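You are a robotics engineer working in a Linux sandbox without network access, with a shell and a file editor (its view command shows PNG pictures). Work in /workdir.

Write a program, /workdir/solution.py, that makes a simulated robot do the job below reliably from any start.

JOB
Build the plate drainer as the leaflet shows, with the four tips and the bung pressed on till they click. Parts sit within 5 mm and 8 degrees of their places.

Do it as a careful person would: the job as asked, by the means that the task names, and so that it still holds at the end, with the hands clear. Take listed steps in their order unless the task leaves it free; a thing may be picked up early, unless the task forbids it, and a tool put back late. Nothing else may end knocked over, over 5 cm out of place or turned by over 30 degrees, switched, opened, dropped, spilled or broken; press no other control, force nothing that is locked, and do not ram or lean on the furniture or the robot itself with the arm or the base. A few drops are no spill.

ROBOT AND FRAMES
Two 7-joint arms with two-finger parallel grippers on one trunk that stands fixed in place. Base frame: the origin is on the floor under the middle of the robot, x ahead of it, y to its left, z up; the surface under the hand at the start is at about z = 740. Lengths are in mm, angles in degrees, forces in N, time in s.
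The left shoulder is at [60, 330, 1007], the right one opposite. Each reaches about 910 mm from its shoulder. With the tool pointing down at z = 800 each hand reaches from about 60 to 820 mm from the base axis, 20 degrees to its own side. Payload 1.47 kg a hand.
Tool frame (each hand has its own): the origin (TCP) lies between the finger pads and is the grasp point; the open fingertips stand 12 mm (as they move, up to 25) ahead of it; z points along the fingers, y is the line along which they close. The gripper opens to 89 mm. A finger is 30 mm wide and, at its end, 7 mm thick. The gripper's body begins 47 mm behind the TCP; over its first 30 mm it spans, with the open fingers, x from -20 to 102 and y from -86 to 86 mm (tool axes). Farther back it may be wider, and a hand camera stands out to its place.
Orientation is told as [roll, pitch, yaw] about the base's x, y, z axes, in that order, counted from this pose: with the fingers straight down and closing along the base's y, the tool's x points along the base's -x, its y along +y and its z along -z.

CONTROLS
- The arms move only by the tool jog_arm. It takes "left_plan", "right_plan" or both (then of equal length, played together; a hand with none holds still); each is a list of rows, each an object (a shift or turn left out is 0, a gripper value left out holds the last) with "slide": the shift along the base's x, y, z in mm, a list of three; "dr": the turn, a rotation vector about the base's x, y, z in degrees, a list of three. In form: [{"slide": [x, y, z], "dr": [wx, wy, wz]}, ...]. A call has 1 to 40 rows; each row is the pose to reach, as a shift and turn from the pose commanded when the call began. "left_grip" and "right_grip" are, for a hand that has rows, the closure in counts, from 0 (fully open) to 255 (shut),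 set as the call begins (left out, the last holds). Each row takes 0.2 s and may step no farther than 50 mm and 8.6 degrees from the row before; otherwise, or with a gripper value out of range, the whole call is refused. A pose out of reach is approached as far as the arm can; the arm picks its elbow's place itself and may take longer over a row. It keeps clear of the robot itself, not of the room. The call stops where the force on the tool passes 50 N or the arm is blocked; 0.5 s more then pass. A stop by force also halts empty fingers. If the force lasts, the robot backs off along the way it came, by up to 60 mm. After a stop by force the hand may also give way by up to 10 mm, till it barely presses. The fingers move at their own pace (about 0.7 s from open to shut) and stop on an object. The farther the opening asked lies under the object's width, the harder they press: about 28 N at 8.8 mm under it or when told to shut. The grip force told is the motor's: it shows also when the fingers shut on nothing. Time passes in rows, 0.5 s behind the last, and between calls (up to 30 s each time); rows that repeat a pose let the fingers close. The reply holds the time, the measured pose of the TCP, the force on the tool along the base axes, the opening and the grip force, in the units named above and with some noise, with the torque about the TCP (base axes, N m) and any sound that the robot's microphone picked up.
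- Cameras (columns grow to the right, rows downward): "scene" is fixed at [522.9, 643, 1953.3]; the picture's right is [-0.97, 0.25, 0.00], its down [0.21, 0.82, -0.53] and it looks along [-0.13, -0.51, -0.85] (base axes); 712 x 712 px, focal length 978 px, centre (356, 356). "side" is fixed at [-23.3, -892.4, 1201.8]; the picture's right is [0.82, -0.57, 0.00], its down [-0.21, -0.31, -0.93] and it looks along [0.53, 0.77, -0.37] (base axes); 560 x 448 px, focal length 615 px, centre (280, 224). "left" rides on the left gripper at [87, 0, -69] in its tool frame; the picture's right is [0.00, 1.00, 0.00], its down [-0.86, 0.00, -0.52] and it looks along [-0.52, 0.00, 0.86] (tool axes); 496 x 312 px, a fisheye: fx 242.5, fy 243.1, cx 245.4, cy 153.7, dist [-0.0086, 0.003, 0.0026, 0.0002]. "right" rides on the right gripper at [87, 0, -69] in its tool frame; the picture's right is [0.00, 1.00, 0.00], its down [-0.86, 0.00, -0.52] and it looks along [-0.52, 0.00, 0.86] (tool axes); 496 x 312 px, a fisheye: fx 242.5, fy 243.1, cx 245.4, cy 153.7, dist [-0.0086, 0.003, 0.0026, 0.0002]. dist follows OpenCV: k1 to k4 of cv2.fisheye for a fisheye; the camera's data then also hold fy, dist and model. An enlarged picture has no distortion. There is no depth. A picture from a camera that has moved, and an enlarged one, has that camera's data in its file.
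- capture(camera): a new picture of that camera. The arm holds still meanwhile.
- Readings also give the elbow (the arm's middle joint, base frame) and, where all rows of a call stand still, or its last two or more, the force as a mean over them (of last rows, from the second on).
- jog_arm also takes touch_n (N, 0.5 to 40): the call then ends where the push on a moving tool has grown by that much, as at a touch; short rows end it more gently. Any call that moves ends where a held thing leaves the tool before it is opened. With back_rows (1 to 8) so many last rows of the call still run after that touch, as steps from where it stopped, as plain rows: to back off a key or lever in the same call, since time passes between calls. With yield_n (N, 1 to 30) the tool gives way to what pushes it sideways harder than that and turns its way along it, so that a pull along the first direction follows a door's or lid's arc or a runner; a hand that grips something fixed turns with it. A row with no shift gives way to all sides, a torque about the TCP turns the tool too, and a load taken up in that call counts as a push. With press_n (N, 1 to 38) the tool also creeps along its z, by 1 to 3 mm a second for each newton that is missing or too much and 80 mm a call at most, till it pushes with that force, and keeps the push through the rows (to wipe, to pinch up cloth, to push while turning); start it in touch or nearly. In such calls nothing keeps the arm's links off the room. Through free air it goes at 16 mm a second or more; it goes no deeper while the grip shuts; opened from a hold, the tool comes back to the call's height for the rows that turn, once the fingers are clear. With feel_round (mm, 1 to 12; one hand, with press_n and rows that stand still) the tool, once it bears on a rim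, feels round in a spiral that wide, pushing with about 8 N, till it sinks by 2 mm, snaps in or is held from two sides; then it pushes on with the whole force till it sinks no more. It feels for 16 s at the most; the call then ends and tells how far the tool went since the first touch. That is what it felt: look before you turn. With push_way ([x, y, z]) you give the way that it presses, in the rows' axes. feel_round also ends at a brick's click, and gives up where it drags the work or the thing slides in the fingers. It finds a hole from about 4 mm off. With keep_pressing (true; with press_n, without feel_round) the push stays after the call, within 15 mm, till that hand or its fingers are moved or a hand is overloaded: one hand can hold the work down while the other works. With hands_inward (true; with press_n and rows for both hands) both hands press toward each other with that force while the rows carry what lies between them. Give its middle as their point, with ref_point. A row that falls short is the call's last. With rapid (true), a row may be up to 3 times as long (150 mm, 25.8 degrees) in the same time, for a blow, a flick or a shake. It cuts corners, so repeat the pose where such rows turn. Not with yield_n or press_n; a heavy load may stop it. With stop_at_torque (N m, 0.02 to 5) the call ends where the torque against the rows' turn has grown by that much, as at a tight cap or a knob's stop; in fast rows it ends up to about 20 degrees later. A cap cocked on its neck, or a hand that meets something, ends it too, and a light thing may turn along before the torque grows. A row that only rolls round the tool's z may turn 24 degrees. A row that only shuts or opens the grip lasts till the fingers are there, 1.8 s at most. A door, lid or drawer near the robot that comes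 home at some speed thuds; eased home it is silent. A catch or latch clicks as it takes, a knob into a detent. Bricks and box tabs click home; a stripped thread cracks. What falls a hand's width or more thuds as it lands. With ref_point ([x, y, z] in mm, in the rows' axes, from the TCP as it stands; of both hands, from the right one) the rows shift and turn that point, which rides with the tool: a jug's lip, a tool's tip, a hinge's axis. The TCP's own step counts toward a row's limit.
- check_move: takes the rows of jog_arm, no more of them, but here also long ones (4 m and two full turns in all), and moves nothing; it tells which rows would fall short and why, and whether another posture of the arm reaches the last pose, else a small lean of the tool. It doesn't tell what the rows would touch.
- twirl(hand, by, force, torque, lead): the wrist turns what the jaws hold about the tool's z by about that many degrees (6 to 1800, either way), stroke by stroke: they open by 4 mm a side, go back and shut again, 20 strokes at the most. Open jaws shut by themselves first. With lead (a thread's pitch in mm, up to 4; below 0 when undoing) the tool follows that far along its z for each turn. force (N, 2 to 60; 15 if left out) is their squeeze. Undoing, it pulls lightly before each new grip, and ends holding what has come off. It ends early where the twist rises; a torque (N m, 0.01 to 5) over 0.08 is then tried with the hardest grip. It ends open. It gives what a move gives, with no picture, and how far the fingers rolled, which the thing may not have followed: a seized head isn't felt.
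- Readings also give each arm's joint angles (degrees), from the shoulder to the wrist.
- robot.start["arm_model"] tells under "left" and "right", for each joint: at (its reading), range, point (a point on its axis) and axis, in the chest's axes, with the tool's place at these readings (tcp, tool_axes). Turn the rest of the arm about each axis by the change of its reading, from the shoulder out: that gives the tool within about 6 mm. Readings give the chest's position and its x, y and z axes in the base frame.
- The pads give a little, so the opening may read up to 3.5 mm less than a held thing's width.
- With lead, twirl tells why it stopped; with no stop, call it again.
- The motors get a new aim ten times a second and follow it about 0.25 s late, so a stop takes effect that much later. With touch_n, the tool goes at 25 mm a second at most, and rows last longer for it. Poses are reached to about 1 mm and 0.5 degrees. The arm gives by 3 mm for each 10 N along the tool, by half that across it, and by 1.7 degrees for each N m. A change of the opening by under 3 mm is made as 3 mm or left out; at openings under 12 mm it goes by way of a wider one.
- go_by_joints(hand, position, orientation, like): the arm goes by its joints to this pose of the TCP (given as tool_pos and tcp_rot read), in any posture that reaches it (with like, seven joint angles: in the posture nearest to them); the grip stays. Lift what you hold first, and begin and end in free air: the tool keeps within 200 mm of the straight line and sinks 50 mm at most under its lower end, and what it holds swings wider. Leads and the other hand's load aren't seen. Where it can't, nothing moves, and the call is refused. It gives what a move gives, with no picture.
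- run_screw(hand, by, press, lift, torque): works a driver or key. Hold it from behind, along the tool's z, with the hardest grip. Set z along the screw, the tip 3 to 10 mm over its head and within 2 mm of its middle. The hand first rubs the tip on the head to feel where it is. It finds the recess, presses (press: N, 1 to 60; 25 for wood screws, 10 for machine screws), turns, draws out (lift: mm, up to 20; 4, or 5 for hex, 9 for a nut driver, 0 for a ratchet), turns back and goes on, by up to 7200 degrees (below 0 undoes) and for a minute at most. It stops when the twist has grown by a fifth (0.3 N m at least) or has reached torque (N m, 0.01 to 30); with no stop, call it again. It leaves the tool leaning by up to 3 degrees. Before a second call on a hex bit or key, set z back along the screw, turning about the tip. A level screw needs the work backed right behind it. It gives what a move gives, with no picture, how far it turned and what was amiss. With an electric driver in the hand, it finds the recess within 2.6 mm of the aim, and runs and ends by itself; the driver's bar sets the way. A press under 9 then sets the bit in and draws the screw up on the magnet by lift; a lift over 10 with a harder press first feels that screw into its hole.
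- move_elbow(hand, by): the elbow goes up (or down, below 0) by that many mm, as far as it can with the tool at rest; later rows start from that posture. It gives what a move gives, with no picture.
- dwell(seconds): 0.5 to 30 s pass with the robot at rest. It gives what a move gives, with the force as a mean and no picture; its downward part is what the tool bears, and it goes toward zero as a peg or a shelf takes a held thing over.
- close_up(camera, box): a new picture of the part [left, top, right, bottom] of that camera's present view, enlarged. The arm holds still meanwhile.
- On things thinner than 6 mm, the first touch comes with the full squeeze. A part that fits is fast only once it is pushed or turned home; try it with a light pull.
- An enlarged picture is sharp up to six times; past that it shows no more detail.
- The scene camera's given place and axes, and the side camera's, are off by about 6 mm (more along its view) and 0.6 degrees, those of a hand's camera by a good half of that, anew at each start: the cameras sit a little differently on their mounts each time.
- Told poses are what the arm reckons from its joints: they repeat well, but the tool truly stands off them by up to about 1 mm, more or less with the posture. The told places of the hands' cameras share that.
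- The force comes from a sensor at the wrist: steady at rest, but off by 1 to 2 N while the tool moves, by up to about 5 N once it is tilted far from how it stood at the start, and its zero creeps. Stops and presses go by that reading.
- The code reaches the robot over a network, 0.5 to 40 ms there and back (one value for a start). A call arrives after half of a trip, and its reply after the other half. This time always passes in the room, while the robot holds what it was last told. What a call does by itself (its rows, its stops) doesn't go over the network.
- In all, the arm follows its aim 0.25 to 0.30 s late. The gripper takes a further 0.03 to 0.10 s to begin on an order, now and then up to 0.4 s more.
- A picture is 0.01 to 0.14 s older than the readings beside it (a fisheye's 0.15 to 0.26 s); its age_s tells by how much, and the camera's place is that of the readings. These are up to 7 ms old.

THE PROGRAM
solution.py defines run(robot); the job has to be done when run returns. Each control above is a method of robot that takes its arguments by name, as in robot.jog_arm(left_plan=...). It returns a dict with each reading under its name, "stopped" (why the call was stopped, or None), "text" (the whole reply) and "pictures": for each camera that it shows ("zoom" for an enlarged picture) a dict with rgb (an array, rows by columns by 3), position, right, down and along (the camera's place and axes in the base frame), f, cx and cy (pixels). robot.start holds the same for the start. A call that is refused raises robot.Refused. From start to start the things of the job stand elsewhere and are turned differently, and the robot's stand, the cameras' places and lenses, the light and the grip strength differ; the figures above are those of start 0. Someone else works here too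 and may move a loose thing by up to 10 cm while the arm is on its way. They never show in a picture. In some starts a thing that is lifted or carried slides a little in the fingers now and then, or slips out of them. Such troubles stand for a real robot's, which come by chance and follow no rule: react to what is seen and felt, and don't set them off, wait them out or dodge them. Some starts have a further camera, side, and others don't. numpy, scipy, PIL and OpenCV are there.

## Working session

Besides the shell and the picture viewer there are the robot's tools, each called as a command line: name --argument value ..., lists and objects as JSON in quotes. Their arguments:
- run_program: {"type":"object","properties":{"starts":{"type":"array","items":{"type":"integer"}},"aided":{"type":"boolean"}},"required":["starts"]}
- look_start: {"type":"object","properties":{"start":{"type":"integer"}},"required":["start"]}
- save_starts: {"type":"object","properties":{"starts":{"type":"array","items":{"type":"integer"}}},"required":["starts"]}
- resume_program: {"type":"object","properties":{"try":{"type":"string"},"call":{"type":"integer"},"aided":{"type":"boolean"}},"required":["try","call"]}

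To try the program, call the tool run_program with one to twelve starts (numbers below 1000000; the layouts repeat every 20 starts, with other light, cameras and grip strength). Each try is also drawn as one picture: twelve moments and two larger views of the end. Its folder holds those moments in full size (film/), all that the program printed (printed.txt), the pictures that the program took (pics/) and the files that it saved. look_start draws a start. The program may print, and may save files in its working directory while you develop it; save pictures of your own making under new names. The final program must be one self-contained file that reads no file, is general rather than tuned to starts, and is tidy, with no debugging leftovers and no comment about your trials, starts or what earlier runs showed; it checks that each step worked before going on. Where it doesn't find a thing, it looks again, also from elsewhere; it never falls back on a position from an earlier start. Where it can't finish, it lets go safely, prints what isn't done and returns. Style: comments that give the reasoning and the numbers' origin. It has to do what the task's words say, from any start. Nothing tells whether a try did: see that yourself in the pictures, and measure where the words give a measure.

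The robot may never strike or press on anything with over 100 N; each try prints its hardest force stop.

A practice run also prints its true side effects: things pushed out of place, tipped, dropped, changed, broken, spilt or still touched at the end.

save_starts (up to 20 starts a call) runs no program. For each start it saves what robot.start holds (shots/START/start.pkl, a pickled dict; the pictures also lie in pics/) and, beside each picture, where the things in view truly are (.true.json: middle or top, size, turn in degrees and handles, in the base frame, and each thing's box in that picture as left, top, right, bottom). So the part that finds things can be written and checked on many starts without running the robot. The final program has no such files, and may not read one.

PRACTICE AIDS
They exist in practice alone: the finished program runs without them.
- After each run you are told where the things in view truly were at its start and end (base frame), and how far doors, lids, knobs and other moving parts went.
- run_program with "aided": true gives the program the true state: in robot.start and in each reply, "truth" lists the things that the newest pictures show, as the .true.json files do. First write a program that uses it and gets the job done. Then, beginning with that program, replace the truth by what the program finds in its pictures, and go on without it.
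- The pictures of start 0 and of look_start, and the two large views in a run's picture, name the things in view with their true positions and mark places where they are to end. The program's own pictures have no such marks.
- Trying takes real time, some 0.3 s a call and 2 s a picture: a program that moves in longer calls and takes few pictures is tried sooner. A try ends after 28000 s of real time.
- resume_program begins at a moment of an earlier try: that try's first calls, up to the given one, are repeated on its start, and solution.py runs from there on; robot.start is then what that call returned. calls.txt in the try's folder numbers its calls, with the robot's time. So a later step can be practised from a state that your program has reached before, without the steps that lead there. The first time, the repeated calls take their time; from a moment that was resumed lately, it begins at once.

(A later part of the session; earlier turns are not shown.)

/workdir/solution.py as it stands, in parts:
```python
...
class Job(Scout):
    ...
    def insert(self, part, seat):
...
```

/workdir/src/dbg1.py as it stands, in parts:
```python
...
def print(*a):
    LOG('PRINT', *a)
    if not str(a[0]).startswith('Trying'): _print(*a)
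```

```bash
cd /workdir && sed -n 2228,2300p solution.py && python3 - <<'E'
import glob,os
from PIL import Image, ImageDraw
ds=sorted(glob.glob('runs/039_start1*'))
for k in range(3):
    sheet=Image.new('RGB',(496*4,312*4))
    for r,d in enumerate(ds[4*k:4*k+4]):
        ps=sorted(glob.glob(d+'/pics/*.png'),key=lambda p:int(os.path.basename(p).split('_')[0]))[-4:]
        for c,p in enumerate(ps):
            im=Image.open(p).convert('RGB').resize((496,312))
            ImageDraw.Draw(im).text((4,4),d[-3:]+' '+os.path.basename(p),fill=(255,255,0))
            sheet.paste(im,(496*c,312*r))
    sheet.save(f'tmp/end039_{k}.png')
E
```

```text
        heights = np.r_[np.arange(depth + 1.5, depth - 5, -1.5), np.arange(depth - 8, 4, -5), np.arange(3, -4.5, -1.5)]
        heights = np.minimum.accumulate(heights)
        touched = hand.play([raised(T, h) for h in heights[heights < hand.aim[2, 3] - T[2, 3]]], touch_n=force)
        return touched, hand.pose[2, 3] - T[2, 3]

    def press(self, hand, part, force):
        """Returns whether the part clicked on and has not popped off again. Once it is half in, it is pressed on harder."""
        heard, height = '', hand.pose[2, 3]
        for more in (0, 3, 6, 9):
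            hand.play([hand.aim] * 8, press_n=min(force + more, 36), push_way=[0, 0, -1])
            heard += hand.state['text']
            if re.search(r'\b(snap|click)', heard) or height - hand.pose[2, 3] < 4:
                break
        for _ in range(6):  # the arm is a spring of 0.3 mm/N that stays wound up after a press
            if hand.force[2] > 2.5:
                hand.play([raised(hand.aim, 0.3 * hand.force[2])] * 3)
                heard += hand.state['text']
        self.check_hold(part)
        return re.findall(r'\b(snap|click|pop)', heard)[-1:] in (['snap'], ['click'])

    def push_home(self, hand, part, T, depth, left):
        """After a first touch short of the bottom, push on a little harder for as long as that gains anything."""
        for tries in range(5):
            before, (touched, left) = left, self.lower(hand, T, depth, 6)
            self.check_hold(part)
            if not touched or left < 3 or (tries and before - left < 1):
                break
        return left

    def insert(self, part, seat):
        hand, kind = part.parent, part.kind
        turn = self.planner.best_turn(hand, part, seat.pose, replace(part.grasp, tool=inv(part.local)))[1]
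        if turn is None:
            part.tries = 2
            raise Trouble(f'the {kind.name} cannot be brought to its place as it is held')

        def tool(height, nudge=(0, 0)):
            T = raised(seat.pose, height) @ turn @ inv(part.local)
            return flat(*nudge[0] * np.cross(T[:3, 1], Z)[:2] + nudge[1] * T[:2, 1], 0) @ T

        def hover():
            """The more the hand leans, the more steeply it looks down: draw back so that the part does not hide its seat."""
            T = tool(seat.depth + 16)
            return flat(*-20 * T[:2, 2], 0) @ T

        part.fallen, part.tries = False, part.tries + 1
        self.take_turn(hand)
        self.carry(part, hover())
        left = 0
        for attempt, nudge in enumerate(NUDGES):
            # A part that touched well above the mouth has slid in the fingers.
            self.measure_seat(hand, part, seat, attempt % 3 == 2 or left > seat.depth + 4)
            unloaded = hand.force[2]
            hand.travel(tool(seat.depth + 12, nudge), step=8)
            hand.move(tool(seat.depth + 3, nudge), step=3, touch_n=3)
            touched, left = self.lower(hand, tool(0, nudge), seat.depth, 3)
            self.check_hold(part)
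            # A tip goes 2 mm onto its prong before it binds. On the rim, a push would roll it round between the pads.
            on_rim = kind is TIP and left > seat.depth - 1 and attempt % 3 < 2
            if kind.press and not on_rim:
                left = 0 if self.press(hand, part, kind.press + 2.5 * (attempt // 3)) else seat.depth
            elif not kind.press and touched and left > 3:
                left = self.push_home(hand, part, tool(0, nudge), seat.depth, left)
            if left < min(seat.depth / 2, 9):
                break
            self.lift_out(part, unloaded)
            hand.travel(max(hand.aim, tool(seat.depth + 10), key=lambda T: T[2, 3]), hover(), step=15)
            self.check_hold(part)
        else:
            self.doubt(*seat.bearers)
            raise Trouble(f'the {kind.name} does not go in')
        self.let_go(part, 30)
        # A part that has not gone right down stays lost till a look from all sides has settled it;
```

View /workdir/tmp/end039_0.png

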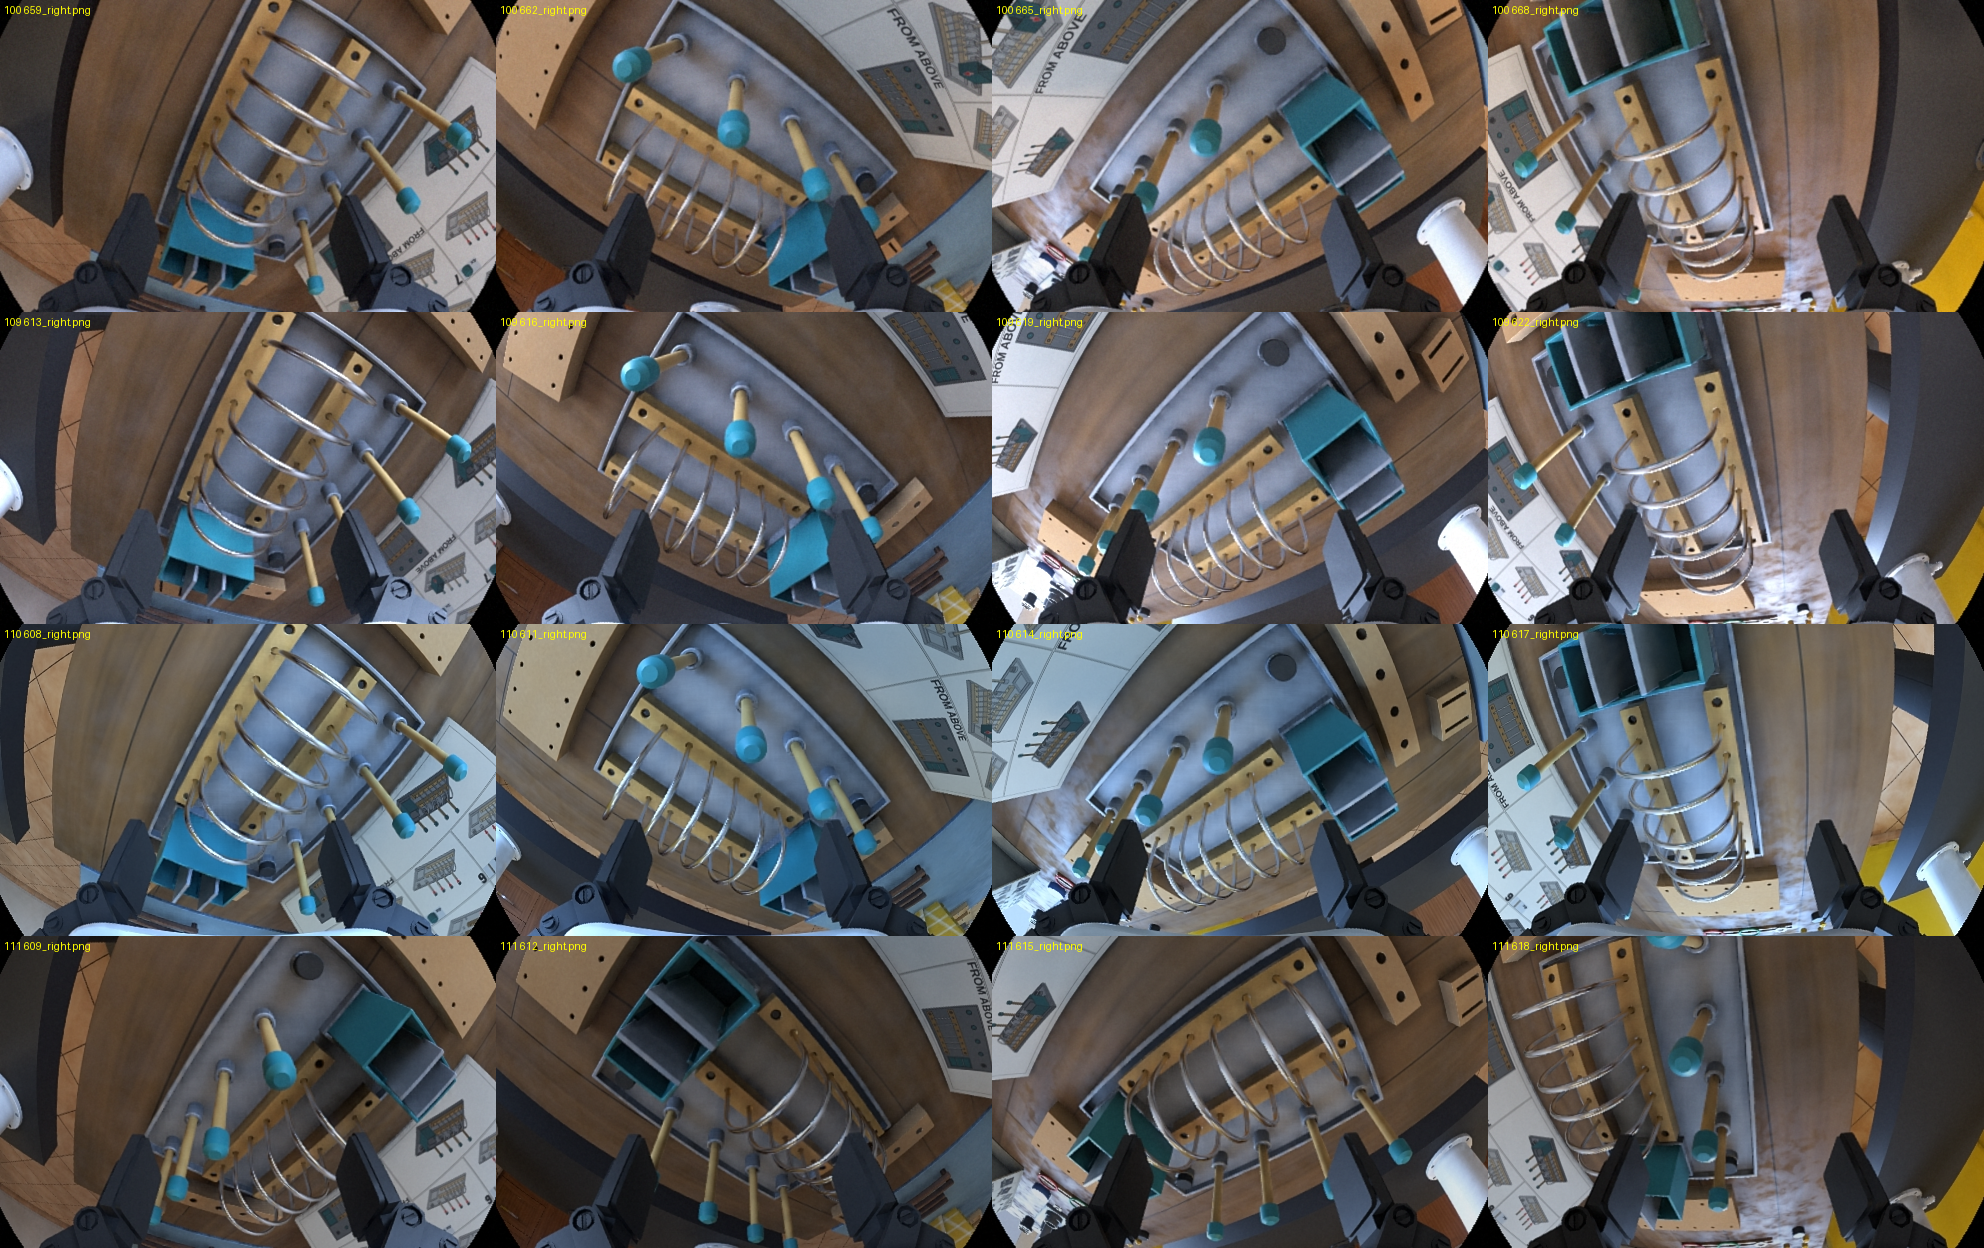

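View /workdir/tmp/end039_1.png

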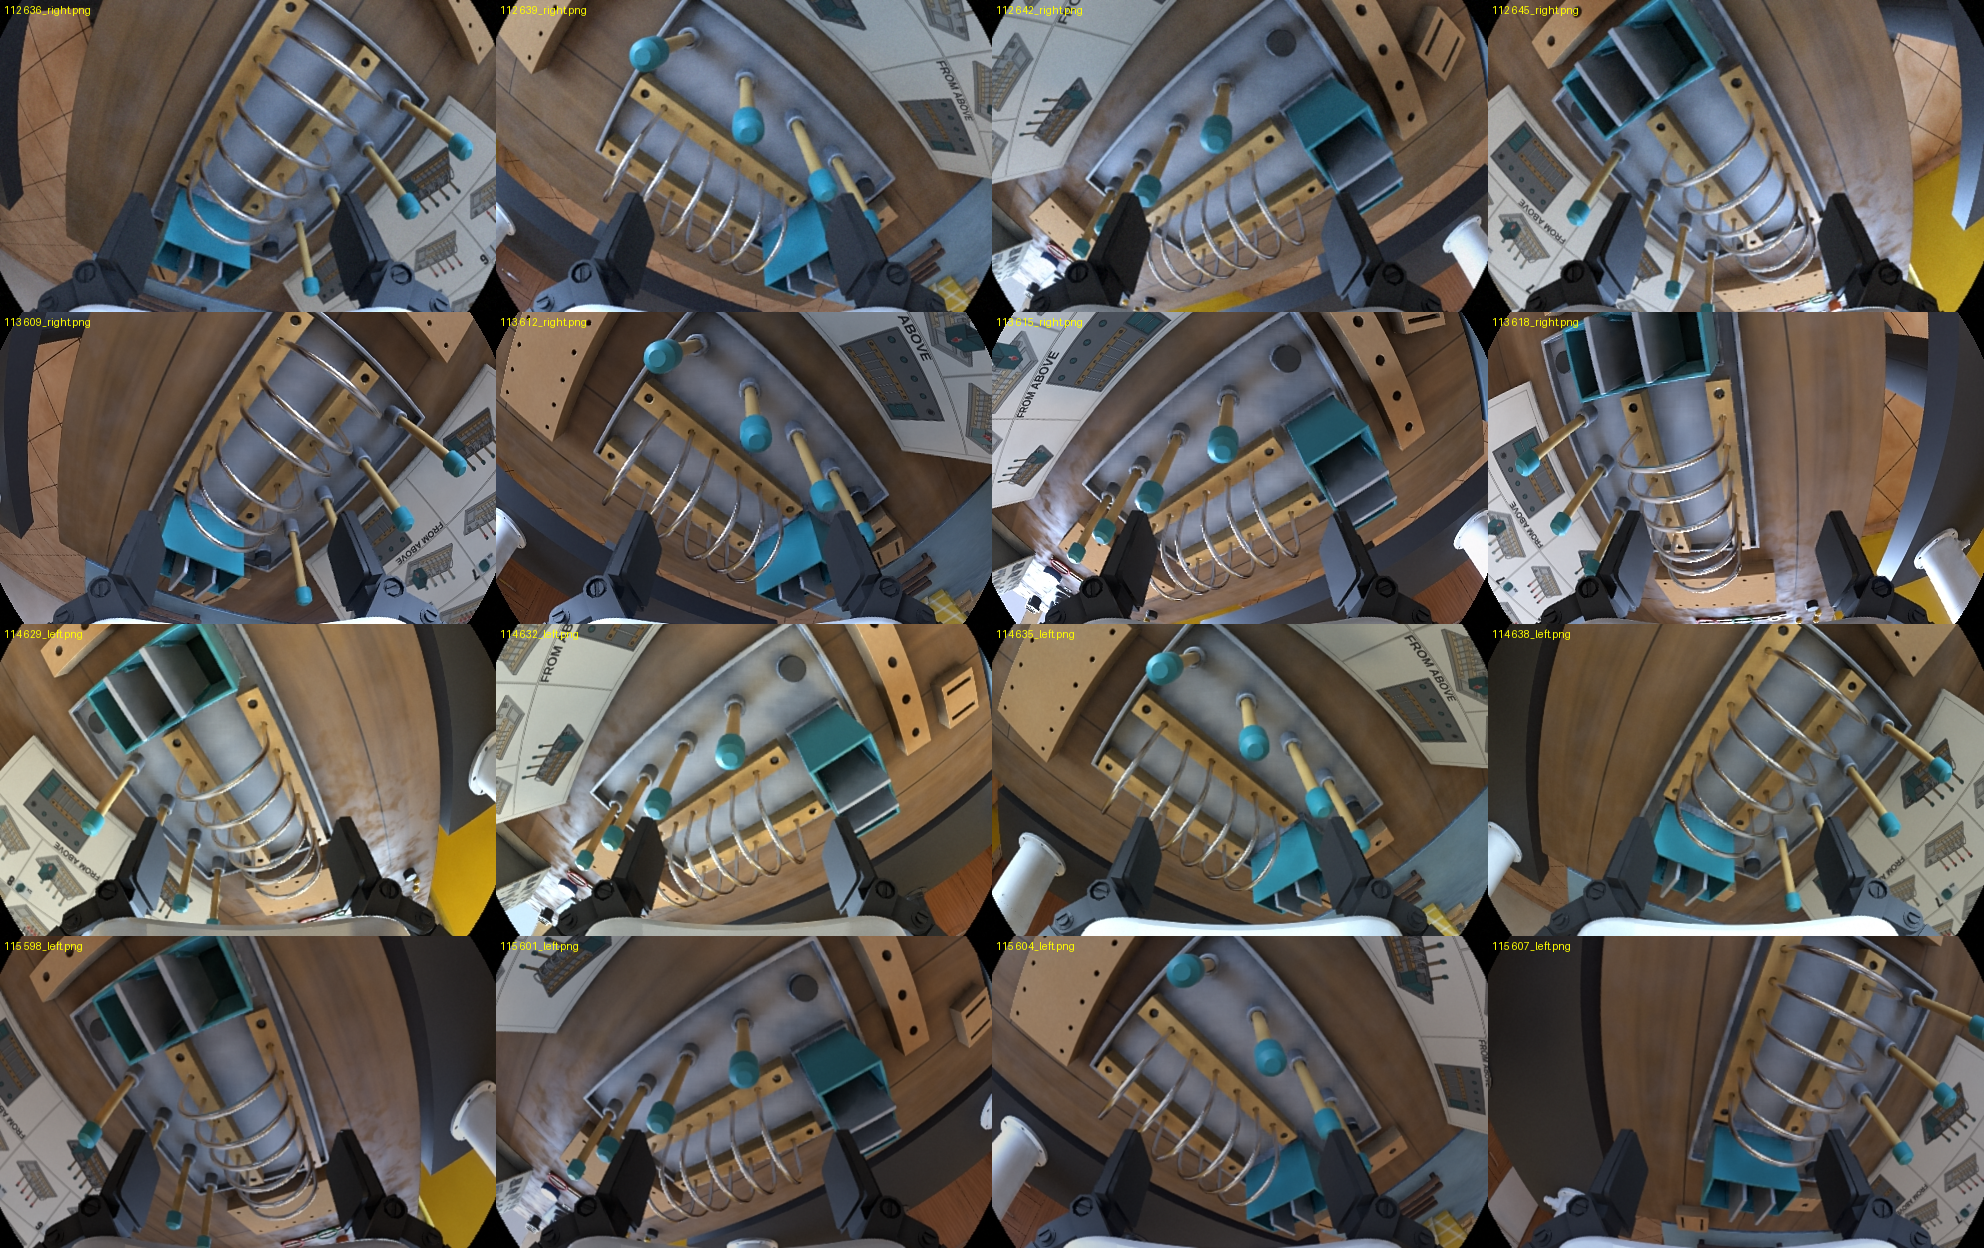

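View /workdir/tmp/end039_2.png

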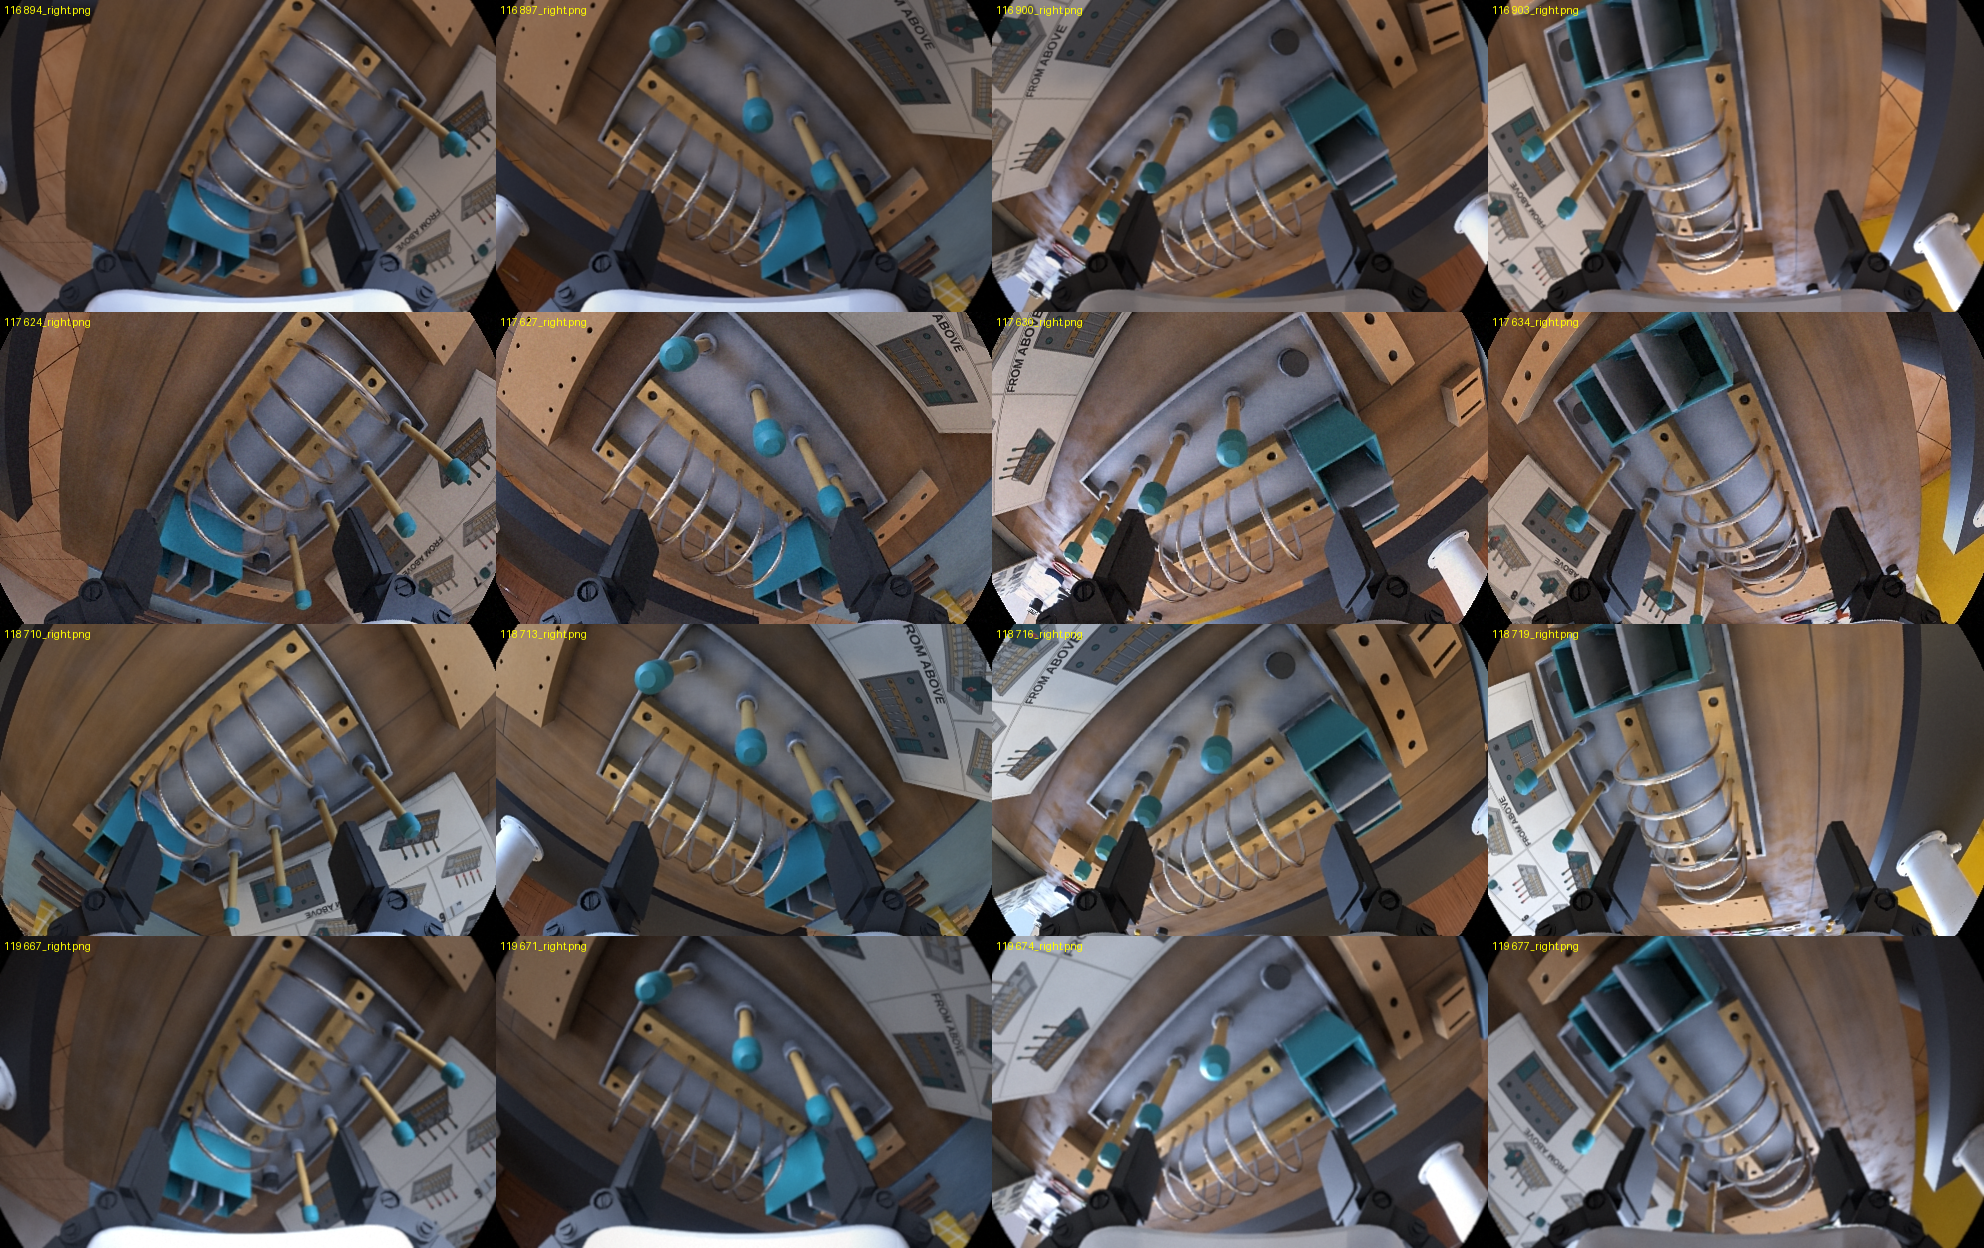

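```bash
cd /workdir && grep -n "^RAIL_SEATS\|^SOCKETS\|^POCKET\|^RAIL_HOLES\|^SLOTS\|^DRAIN" solution.py; cat > tmp/tol.py <<'E'
import numpy as np, sys
sys.path.insert(0,'/workdir')
import solution as S
D={
100:((445,-97,-85),[(444,-59,-85),(360,-65,95)],[(401,-45,-86),(398,-17,-86),(396,13,-86),(403,-75,94),(406,-107,95),(408,-137,95)],[(518,-152),(513,-88),(508,-24),(503,40)],(419,-216,-85),[(403,-218,94),(433,-216,94)]),
109:((482,-49,-87),[(398,-16,-87),(482,-10,-87)],[(445,-88,94),(443,-58,94),(441,-28,94),(439,2,93),(438,32,94),(436,63,94)],[(554,-105),(550,-41),(546,23),(543,87)],(452,-167,-87),[(467,-167,93),(437,-169,93)]),
110:((571,-8,-91),[(489,31,89),(573,30,-91)],[(530,-46,89),(531,-16,89),(531,17,89),(532,46,90),(531,74,89),(532,106,89)],[(640,123),(639,-5),(638,-69),(640,59)],(533,-123,-90),[(517,-123,-90),(548,-123,-90)]),
111:((469,-84,85),[(547,-128,85),(463,-121,-95)],[(499,-200,-95),(501,-170,-95),(504,-140,85),(506,-112,85),(509,-80,85),(512,-50,85)],[(389,-209),(395,-145),(401,-82),(406,-18)],(515,29,-95),[(500,30,85),(530,28,85)]),
112:((593,-40,-90),[(595,-1,-90),(511,-1,-90)],[(553,-76,-90),(553,-46,-90),(553,-16,-90),(553,14,-90),(554,45,-90),(554,74,-90)],[(661,93),(661,-36),(661,-100),(661,28)],(557,-157,90),[(543,-157,90),(573,-157,90)]),
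113:((558,4,-93),[(478,46,-93),(562,42,-93)],[(517,-30,87),(518,-3,87),(519,27,87),(521,61,87),(523,87,87),(524,119,88)],[(633,133),(630,69),(626,5),(623,-59)],(516,-110,88),[(501,-109,-92),(532,-111,-92)]),
114:((480,122,-93),[(400,164,-93),(484,160,-93)],[(446,237,-93),(444,205,-93),(443,178,-93),(442,147,-93),(440,117,-93),(438,87,-93)],[(554,251),(551,186),(548,123),(545,59)],(439,9,87),[(454,8,-93),(424,10,-92)]),
115:((432,69,-97),[(439,107,-97),(356,118,-97)],[(407,187,83),(403,157,83),(399,127,83),(396,96,83),(392,68,83),(388,38,83)],[(516,192),(508,128),(500,64),(491,1)],(381,-41,-97),[(396,-43,-97),(367,-40,-97)]),
116:((555,2,-92),[(558,40,-92),(474,44,88)],[(513,-33,88),(515,-3,88),(516,27,88),(517,57,88),(518,87,88),(519,117,88)],[(628,131),(622,4),(620,-61),(625,67)],(513,-113,88),[(498,-113,-92),(528,-115,-92)]),
117:((557,-82,-96),[(563,-44,-96),(480,-36,-96)],[(514,-117,84),(517,-85,84),(520,-55,84),(523,-25,84),(526,3,84),(529,35,84)],[(619,-148),(626,-85),(632,-21),(638,42)],(509,-194,84),[(523,-196,84),(494,-194,84)]),
118:((485,49,-90),[(404,88,-90),(488,88,-90)],[(445,103,90),(446,133,90),(446,163,90),(446,73,90),(446,42,90),(445,13,90)],[(553,182),(553,118),(553,-11),(553,53)],(449,-67,90),[(434,-67,-90),(464,-67,-90)]),
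119:((502,-95,-89),[(504,-57,-89),(420,-57,91)],[(464,-132,91),(463,-102,91),(463,-74,91),(462,-40,91),(461,-12,91),(461,18,90)],[(571,-154),(570,-90),(570,-26),(568,38)],(469,-212,91),[(484,-213,91),(454,-213,91)]),
}
R=np.array(S.RAIL_SEATS,float); mid=R.mean(0); P=np.array(S.POCKET,float)
want=dict(rail=R,hoop=np.array([mid+(x,0) for x in S.RAIL_HOLES]),prong=np.array(S.SOCKETS,float),holder=P[None],div=np.array([P+(0,15),P-(0,15)]))
for k,(b,r,h,p,ho,dv) in D.items():
    a=np.radians(b[2]); M=np.array([[np.cos(a),np.sin(a)],[-np.sin(a),np.cos(a)]])
    out={};ang=0
    for n,items in zip(want,(r,h,p,[ho],dv)):
        q=np.array([M@(np.array(i[:2])-b[:2]) for i in items])
        d=np.linalg.norm(q[:,None]-want[n][None],axis=2)
        assert len(set(d.argmin(1)))==len(items)
        out[n]=round(float(d.min(1).max()),1)
        if n!='prong': ang=max(ang,max(abs((i[2]-b[2]+90)%180-90) for i in items))
    print(k,out,'deg',ang)
E
python3 tmp/tol.py; grep -n "def find_again" -A48 solution.py
```

```text
224:SOCKETS = [(x, 68.0) for x in (-132.3, -68.3, -4.3, 59.7)]
225:DRAIN = (124.3, 68.0)
226:POCKET = (116.4, -36.2)
227:RAIL_SEATS = [(-38.0, 2.0), (-38.0, -82.0)]
228:RAIL_HOLES = [30.0 * (k - 2.5) for k in range(6)]
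100 {'rail': 1.3, 'hoop': 2.7, 'prong': 1.9, 'holder': 0.1, 'div': 1.6} deg 1
109 {'rail': 0.9, 'hoop': 1.3, 'prong': 1.0, 'holder': 0.1, 'div': 1.1} deg 1
110 {'rail': 0.8, 'hoop': 2.2, 'prong': 1.3, 'holder': 0.8, 'div': 1.0} deg 1
111 {'rail': 1.1, 'hoop': 1.8, 'prong': 1.2, 'holder': 0.3, 'div': 0.5} deg 0
112 {'rail': 1.0, 'hoop': 2.2, 'prong': 0.7, 'holder': 0.6, 'div': 1.3} deg 0
113 {'rail': 0.3, 'hoop': 2.1, 'prong': 0.6, 'holder': 0.4, 'div': 1.3} deg 1
114 {'rail': 0.3, 'hoop': 2.0, 'prong': 0.9, 'holder': 1.8, 'div': 2.0} deg 1
115 {'rail': 1.5, 'hoop': 1.3, 'prong': 1.3, 'holder': 1.4, 'div': 1.2} deg 0
116 {'rail': 1.2, 'hoop': 0.9, 'prong': 1.3, 'holder': 1.8, 'div': 2.2} deg 0
117 {'rail': 0.7, 'hoop': 2.5, 'prong': 0.9, 'holder': 0.2, 'div': 1.6} deg 0
118 {'rail': 1.4, 'hoop': 1.4, 'prong': 0.7, 'holder': 0.4, 'div': 0.4} deg 0
119 {'rail': 1.6, 'hoop': 2.9, 'prong': 1.3, 'holder': 1.2, 'div': 1.7} deg 1
1887:    def find_again(self, thing):
1888-        """The base or a stand is not where it was: search the table anew."""
1889-        found = self.find(thing.kind, 1, self.survey(SURVEY), [thing])
1890-        if not found:
1891-            raise Hopeless(f'the {thing.kind.name} was not found again')
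1892-        thing.put(found[0], None)
1893-
1894-    def locate(self, part):
1895-        """Find a part that fell or was moved, however it lies: near where it was, then ever farther from there.
1896-
1897-        Wide pictures give guesses and enlarged ones test them. A part that is really there gets a support
1898-        over 0.6 unless it is half hidden, the hoop's mirroring wire over 0.5; holes, shadows and rims get less.
1899-        """
1900-        kind, best, sure = part.kind, (0.0, None), 0.5 if part.kind is HOOP else 0.6
1901-        places = np.array(list(itertools.product((300, 500, 700), range(-400, 401, 200))))
1902-        places = sorted(places[read(widened(self.scene.safe, 70), places) > 0], key=lambda at: norm(at - part.middle[:2]))
1903-        for place, sides in [(part.middle[:2], 4), (part.middle[:2], 5), *((place, 4) for place in places)]:
1904-            for score, T in self.guesses(part, place, self.circle(np.r_[place, TABLE + 20], sides))[:3]:
1905-                close = self.close_looks(kind, T)
1906-                for shift in (2.5, 1.5):
1907-                    fit = fit_fallen(kind, T, close, self.scene, shift, kind.twins)
1908-                    T = fit.pose
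1909-                foreign = read(self.scene.clutter, apply(T, kind.shape.middle))  # there it may well be a look-alike
1910-                if self.scene.has_room_for(kind, T):
1911-                    if fit.support > sure + 0.12 * foreign:
1912-                        return self.note(part, T)
1913-                    if not foreign:
1914-                        best = max(best, (fit.support + score / 2, T), key=lambda pair: pair[0])
1915-            if best[0] > 0.72 and sides == 5:
1916-                break
1917-        if best[0] <= 0.72:
1918-            raise Hopeless(f'the {kind.name} is nowhere to be seen')
1919-        return self.note(part, best[1])
1920-
1921-    def guesses(self, part, place, views):
1922-        """The (score, pose) at which the views may show a lost part, best first.
1923-
1924-        It may well be where it was let go, or have dropped into a seat or back into its stand.
1925-        """
1926-        if len(views) < 2:
1927-            return []
1928-        kind = part.kind
1929-        likely = [part.pose, part.origin] + [seat.pose for seat in self.scene.open_seats() if seat.kind is kind and all(seat.hosts)]
1930-        guesses = Volume(views, place, kind, self.scene).guesses(6) + [(0.4, T) for T in likely if norm(T[:2, 3] - place) < 150]
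1931-        if kind is BUNG:  # in a shadow the floor is dark too, but the bung has only half its brightness
1932-            guesses += Volume(views, place, replace(kind, colour='black'), self.scene).guesses(3)
1933-        fits = [(score, fit_fallen(kind, T, views, self.scene, 2.5)) for score, T in guesses if score > 0.22]
1934-        return [(score, fit.pose) for score, fit in sorted(fits, key=lambda pair: -pair[0] - pair[1].support)
1935-                if score + fit.support > 0.75 and self.scene.has_room_for(kind, fit.pose)]
```

```bash
cd /workdir && python3 - <<'E'
import glob,os
from PIL import Image, ImageDraw
d='runs/039_start116'
ps=sorted(glob.glob(d+'/pics/*.png'),key=lambda p:int(os.path.basename(p).split('_')[0]))
print([os.path.basename(p)[:-4] for p in ps[120:]])
sel=ps[134:214:4]
sheet=Image.new('RGB',(397*5,250*4))
for i,p in enumerate(sel[:20]):
    im=Image.open(p).convert('RGB').resize((397,250))
    ImageDraw.Draw(im).text((4,4),os.path.basename(p),fill=(255,255,0))
    sheet.paste(im,(397*(i%5),250*(i//5)))
sheet.save('tmp/holder116.png')
E
```

```text
['480_zoom', '493_zoom', '497_zoom', '499_zoom', '506_right', '507_zoom', '520_zoom', '524_zoom', '526_zoom', '533_right', '534_zoom', '548_zoom', '553_left', '556_left', '561_right', '564_right', '570_left', '573_left', '576_left', '581_right', '584_right', '587_right', '592_left', '595_left', '600_right', '603_right', '609_left', '612_left', '615_left', '620_right', '623_right', '626_right', '631_left', '634_left', '639_right', '642_right', '647_left', '651_left', '654_left', '660_right', '663_right', '666_right', '671_left', '674_left', '679_right', '682_right', '687_left', '691_left', '694_left', '699_right', '702_right', '705_right', '710_left', '713_left', '718_right', '721_right', '726_left',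 '729_left', '732_left', '738_right', '741_right', '744_right', '750_left', '753_left', '758_right', '761_right', '766_left', '769_left', '772_left', '777_right', '780_right', '783_right', '789_left', '792_left', '797_right', '800_right', '805_left', '808_left', '811_left', '816_right', '819_right', '822_right', '826_zoom', '828_zoom', '832_right', '837_right', '838_zoom', '839_zoom', '848_zoom', '852_right', '853_zoom', '859_right', '860_zoom', '861_zoom', '870_zoom', '875_right', '876_zoom', '882_right', '883_zoom', '884_zoom', '891_zoom', '894_right', '897_right', '900_right', '903_right']
```

View /workdir/tmp/holder116.png

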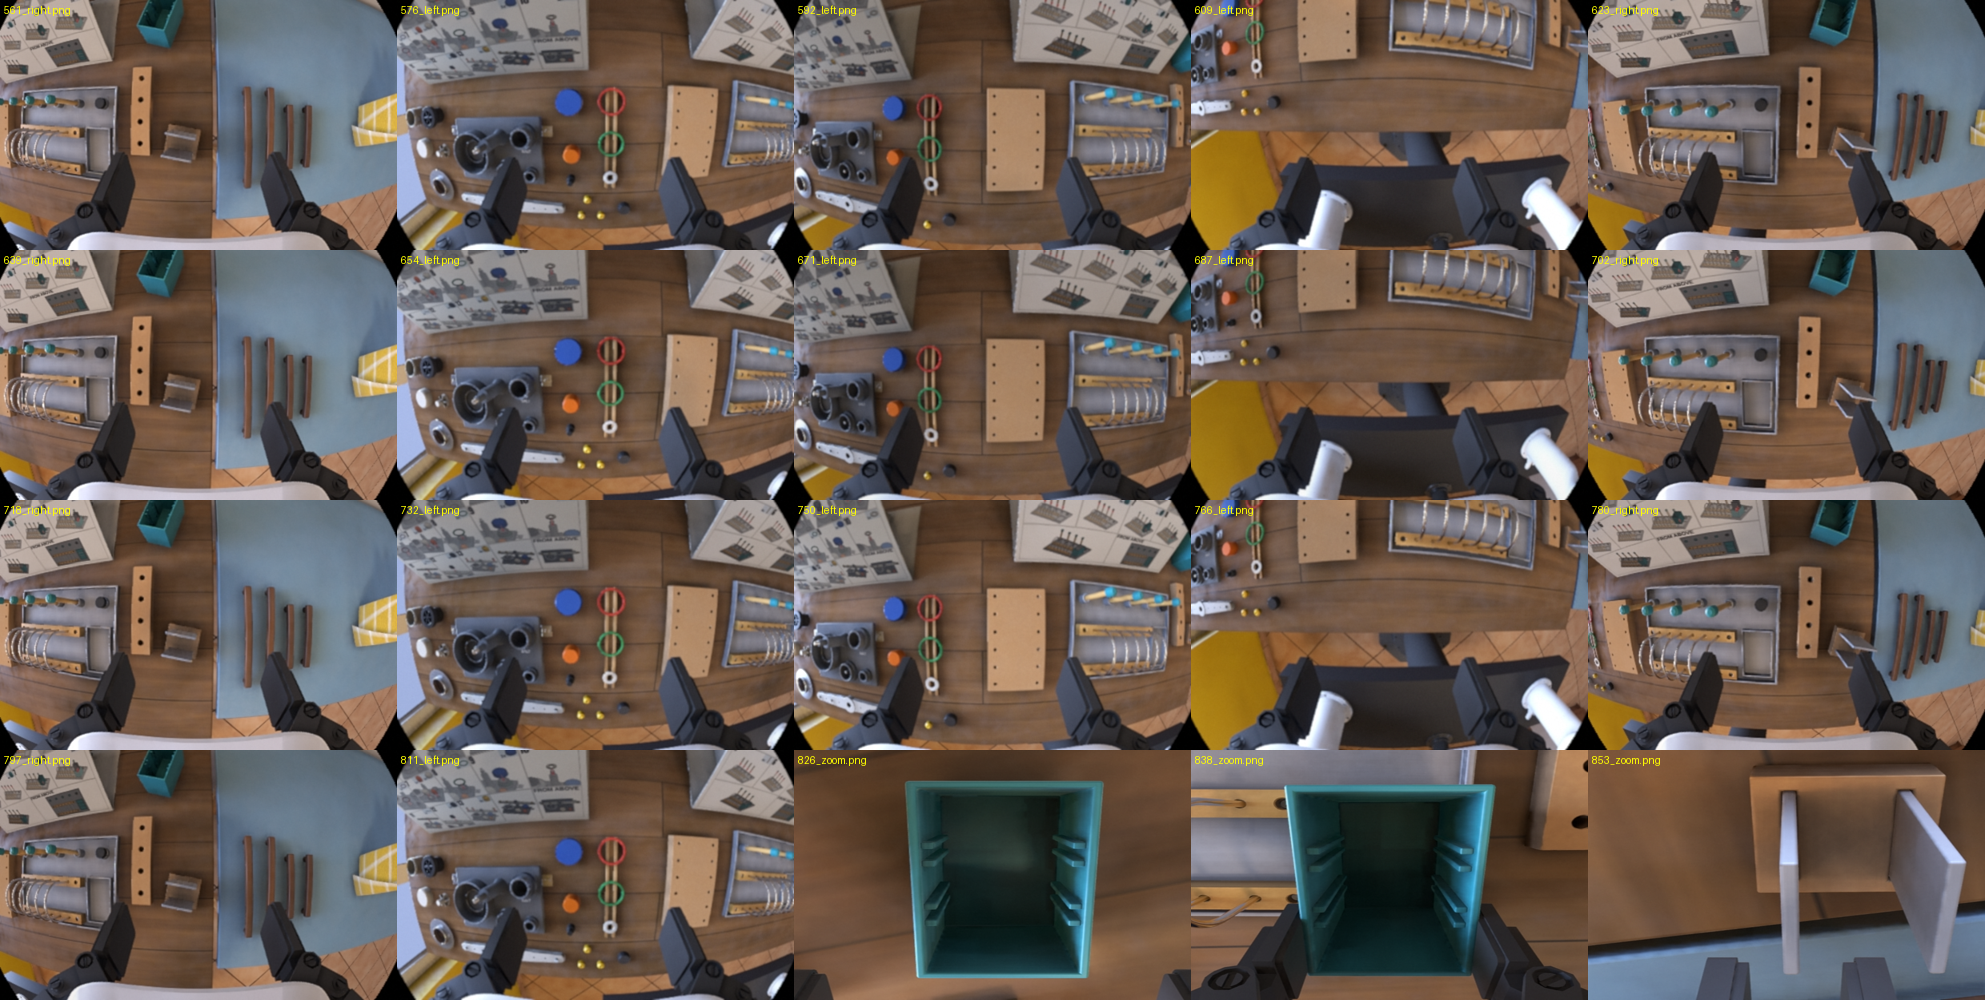

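```bash
cd /workdir; grep -n "SURVEY\|was not found\|bung_bar" solution.py; sed -n '/^SURVEY/,+6p' solution.py; sed -n '/    def survey/,/    def find_again/p' solution.py; grep -n "^def search\|^def find\|^def candidates\|^def standing" solution.py
```

```text
1680:SURVEY = [(540, 330, 31), (390, 380, 10)]
1681:SECOND_SURVEY = [(380, 170, 10), (600, 170, 20), (580, 490, 20)]
1690:        self.scene, self.base, self.bung_bar = Scene(), None, 0.63
1775:        for places in (SECOND_SURVEY, None):
1789:        best = (self.bung_bar, [])
1795:        self.bung_bar = max(self.bung_bar - 0.05, 0.48)
1807:        raise Trouble('the base was not found')
1844:        views += self.survey(SURVEY)
1889:        found = self.find(thing.kind, 1, self.survey(SURVEY), [thing])
1891:            raise Hopeless(f'the {thing.kind.name} was not found again')
2336:            self.find_missing(self.survey(SURVEY))
2338:                raise Trouble(f'a {seat.kind.name} was not found')
SURVEY = [(540, 330, 31), (390, 380, 10)]
SECOND_SURVEY = [(380, 170, 10), (600, 170, 20), (580, 490, 20)]


class Scout:
    """Moves the hands about the table and keeps the scene true to it."""

    def survey(self, places):
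        views = []
        for hand in self.hands:
            self.take_turn(hand)
            for x, y, lean in places:
                self.fly(hand, tool_pose((x, y * hand.side, 1030), 0, lean), opening=None if self.scene.held_by(hand) else 89)
                views.append(hand.look())
        return views

    def circle(self, target, count, points=None, azimuth=45):
        """Pictures of a place from several sides, by the free hand that gets round it best."""
        tours = {hand: [self.planner.viewpoint(hand, target, azimuth + 360 * k / count) for k in range(count)]
                 for hand in self.hands if self.scene.held_by(hand) is None}
        hand, views = min(tours, key=lambda hand: sum(cost for cost, _ in tours[hand]) + 2 * (abs(hand.pose[1, 3]) > 480)), []
        stops = sorted([T for _, T in tours[hand] if T is not None], key=hand.roll)
        self.take_turn(hand)
        for T in stops[::-1 if hand.roll(hand.aim) > 0 else 1]:
            try:
                self.fly(hand, T, opening=89)
            except Trouble:
                continue  # the other sides will do
            views.append(hand.look(points))
        return views

    def close_looks(self, kind, T):
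        return self.circle(apply(T, kind.shape.middle), 3, apply(T, kind.shape.edges[:, :3]))

    def find(self, kind, count, views, ignore=()):
        """Poses of up to `count` things of a kind. If the views do not show them all, more are added to them."""
        others = self.scene.others(*[t for t in self.scene.things if t in ignore or t.parent in ignore])
        least = kind.look.merit - 0.35 * bool(ignore)  # one that is sought anew has parts all over it
        for places in (SECOND_SURVEY, None):
            if kind is BUNG:
                found = self.tell_bung(search(kind.look, views, 4, others))
            else:
                found = [fit.pose for merit, fit in search(kind.look, views, count, others)
                         if merit > least - (0 if places else 0.15)]
            if len(found) == count or not places:
                return found
            views += self.survey(places)

    def tell_bung(self, guesses):
        """Other dark things of its size lie about, and in a shadow it is fainter than they are. In enlarged
        looks from three sides it gets a support over 0.7, a knurled nut of its width under 0.6. Deep
        shadow takes up to 0.2 off, so the bar sinks with each search that finds nothing."""
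        best = (self.bung_bar, [])
        for merit, guess in guesses:
            if best[0] < 0.7 and merit > BUNG.look.merit:
                close = self.close_looks(BUNG, guess.pose)
                fit = Fit(BUNG.shape, guess.pose, close, (2.5, 2.5, 0.6, 0.15, 0.15, 0), others=guess.others)
                best = max(best, (fit.support, [fit.pose]), key=lambda pair: pair[0])
        self.bung_bar = max(self.bung_bar - 0.05, 0.48)
        return best[1]

    def find_base(self, hand):
        """From above the table's middle, else from nearer and farther and to either side."""
        for x, y in ((470, 60), (400, -120), (580, 0), (470, 250)):
            self.fly(hand, hand.within_reach(tool_pose((x, y * hand.side, 1030), 0, 15)))
            view = hand.look()
            for _, fit in search(BASE.look, [view], 1, []):
                fit = Fit(BASE.shape, fit.pose, [view], (4, 4, 4, 0.6, 0.6, 1))
                if fit.support > 0.6:
                    return flat(*fit.pose[:2, 3], TABLE, yaw_of(fit.pose)), view
        raise Trouble('the base was not found')

    def calibrate(self, hand):
        """Look at the base from three sides and at the fingers against its plain floor."""
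        self.take_turn(hand)
        told = hand.mount
        for _ in range(4):
            hand.mount = told
            base, overview = self.find_base(hand)
            sides = [tool_pose(base[:3, 3] + (0, 0, 165), yaw_of(base) + turn) for turn in (0, 180, 90, 270)]
            lengthways = min(sides[:2], key=lambda T: abs(hand.roll(T))) @ pose((30, 0, 0))
            sights = []
            for T in sorted(sorted(sides, key=lambda T: abs(hand.roll(T)))[:3], key=hand.roll) + [lengthways]:
                self.fly(hand, hand.within_reach(T), opening=89)
                sights.append([hand.look()])
            if Fit(BASE.shape, base, sights[-1], (4, 4, 4, 0.6, 0.6, 1)).support < 0.6:
                continue
            hand.travel(raised(hand.aim, -65))
            sights[-1], fingers = [hand.look()], []
            for opening in (89, 37):
                hand.grip(opening)
                edges = gripper_shape(hand.opening).edges[:, :3]
                parts = [edges] if opening < 50 else [edges[edges[:, 1] > 0], edges[edges[:, 1] < 0]]
                fingers.append([hand.look(apply(hand.pose, part)) for part in parts])
            base, _ = calibrate(hand, base, sights, [])
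            base, agreed = calibrate(hand, base, sights, fingers)
            if agreed:
                floor = overview.project(apply(base, [(x, y, FLOOR) for x in range(-110, 50, 20) for y in range(-60, 30, 20)]))
                floor = floor[overview.inside(floor)].astype(int)
                hand.grey = np.median(overview.rgb[floor[:, 1], floor[:, 0]], axis=0) + 4
                return base, overview
        raise Trouble(f'the {hand.name} camera could not be calibrated on the base')

    def take_stock(self):
        views = [View(hand, hand.lens) for hand in self.hands]
        for hand in self.hands:
            self.refresh(hand)
        views += self.survey(SURVEY)
        for hand in self.hands[::-1]:
            base, overview = self.calibrate(hand)
            views.append(overview)
        self.base = Thing(BASE, base)
        self.scene.things, self.scene.steps = [self.base], leaflet_steps(self.base)
        self.find_missing(views)
        for seats in self.scene.steps:  # fill each row from its far end, so that no part has to pass those that are in
            parts = self.scene.loose(seats[0].kind)
            if parts and seats[0].kind in (HOOP, PRONG, RAIL):
                source = apply(inv(base), parts[0].middle)
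                seats.sort(key=lambda seat: -norm(seat.locals[0][:2, 3] - source[:2]))

    def find_missing(self, views):
        """Search for all of the kit that is not known yet: big things first, as they hide the small ones."""
        for kind, count, part, slots in KIT:
            missing = count - sum(thing.kind is kind for thing in self.scene.things)
            for T in self.find(kind, missing, views) if missing else ():
                thing = Thing(kind, T)
                self.scene.things += [thing] + [Thing(part, flat(x, y, STAND_FLOOR), thing) for x, y in slots]
        self.scene.map_table(views)

    def around(self, thing):
        """The (shape, pose) of all that may hide a thing."""
        others = self.scene.others(thing) + [(gripper_shape(hand.opening), hand.pose) for hand in self.hands]
        return [(shape, T) for shape, T in others if norm(T[:3, 3] - thing.middle) < 330]

    def measure(self, thing, views, play, least, start=None):
        """Fit a thing where it should be, turning about its foot. True, and its pose is updated, if it is there."""
        T = thing.pose if start is None else start
        axes = None if thing.fallen else T
        fit = Fit(thing.kind.shape, T, views, np.array(play) * (1, 1, 1, 1, 1, thing.kind.turns == 2), axes, self.around(thing))
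        if thing.fallen and fit.seen < 25:
            return True  # hidden from here, but it has just been seen from three sides
        there = fit.seen > 12 and fit.support > least
        if there:
            thing.put(fit.pose, thing.parent)
        return there

    def measure_on_table(self, thing, views, least):
        level = flat(*thing.pose[:2, 3], TABLE, yaw_of(thing.pose))
        return self.measure(thing, views, (2, 2, 0.6, 0.15, 0.15, 1), least, level)

    def find_again(self, thing):
475:def standing(name, shape, *look, **more):
799:def search(look, views, count, others):
```

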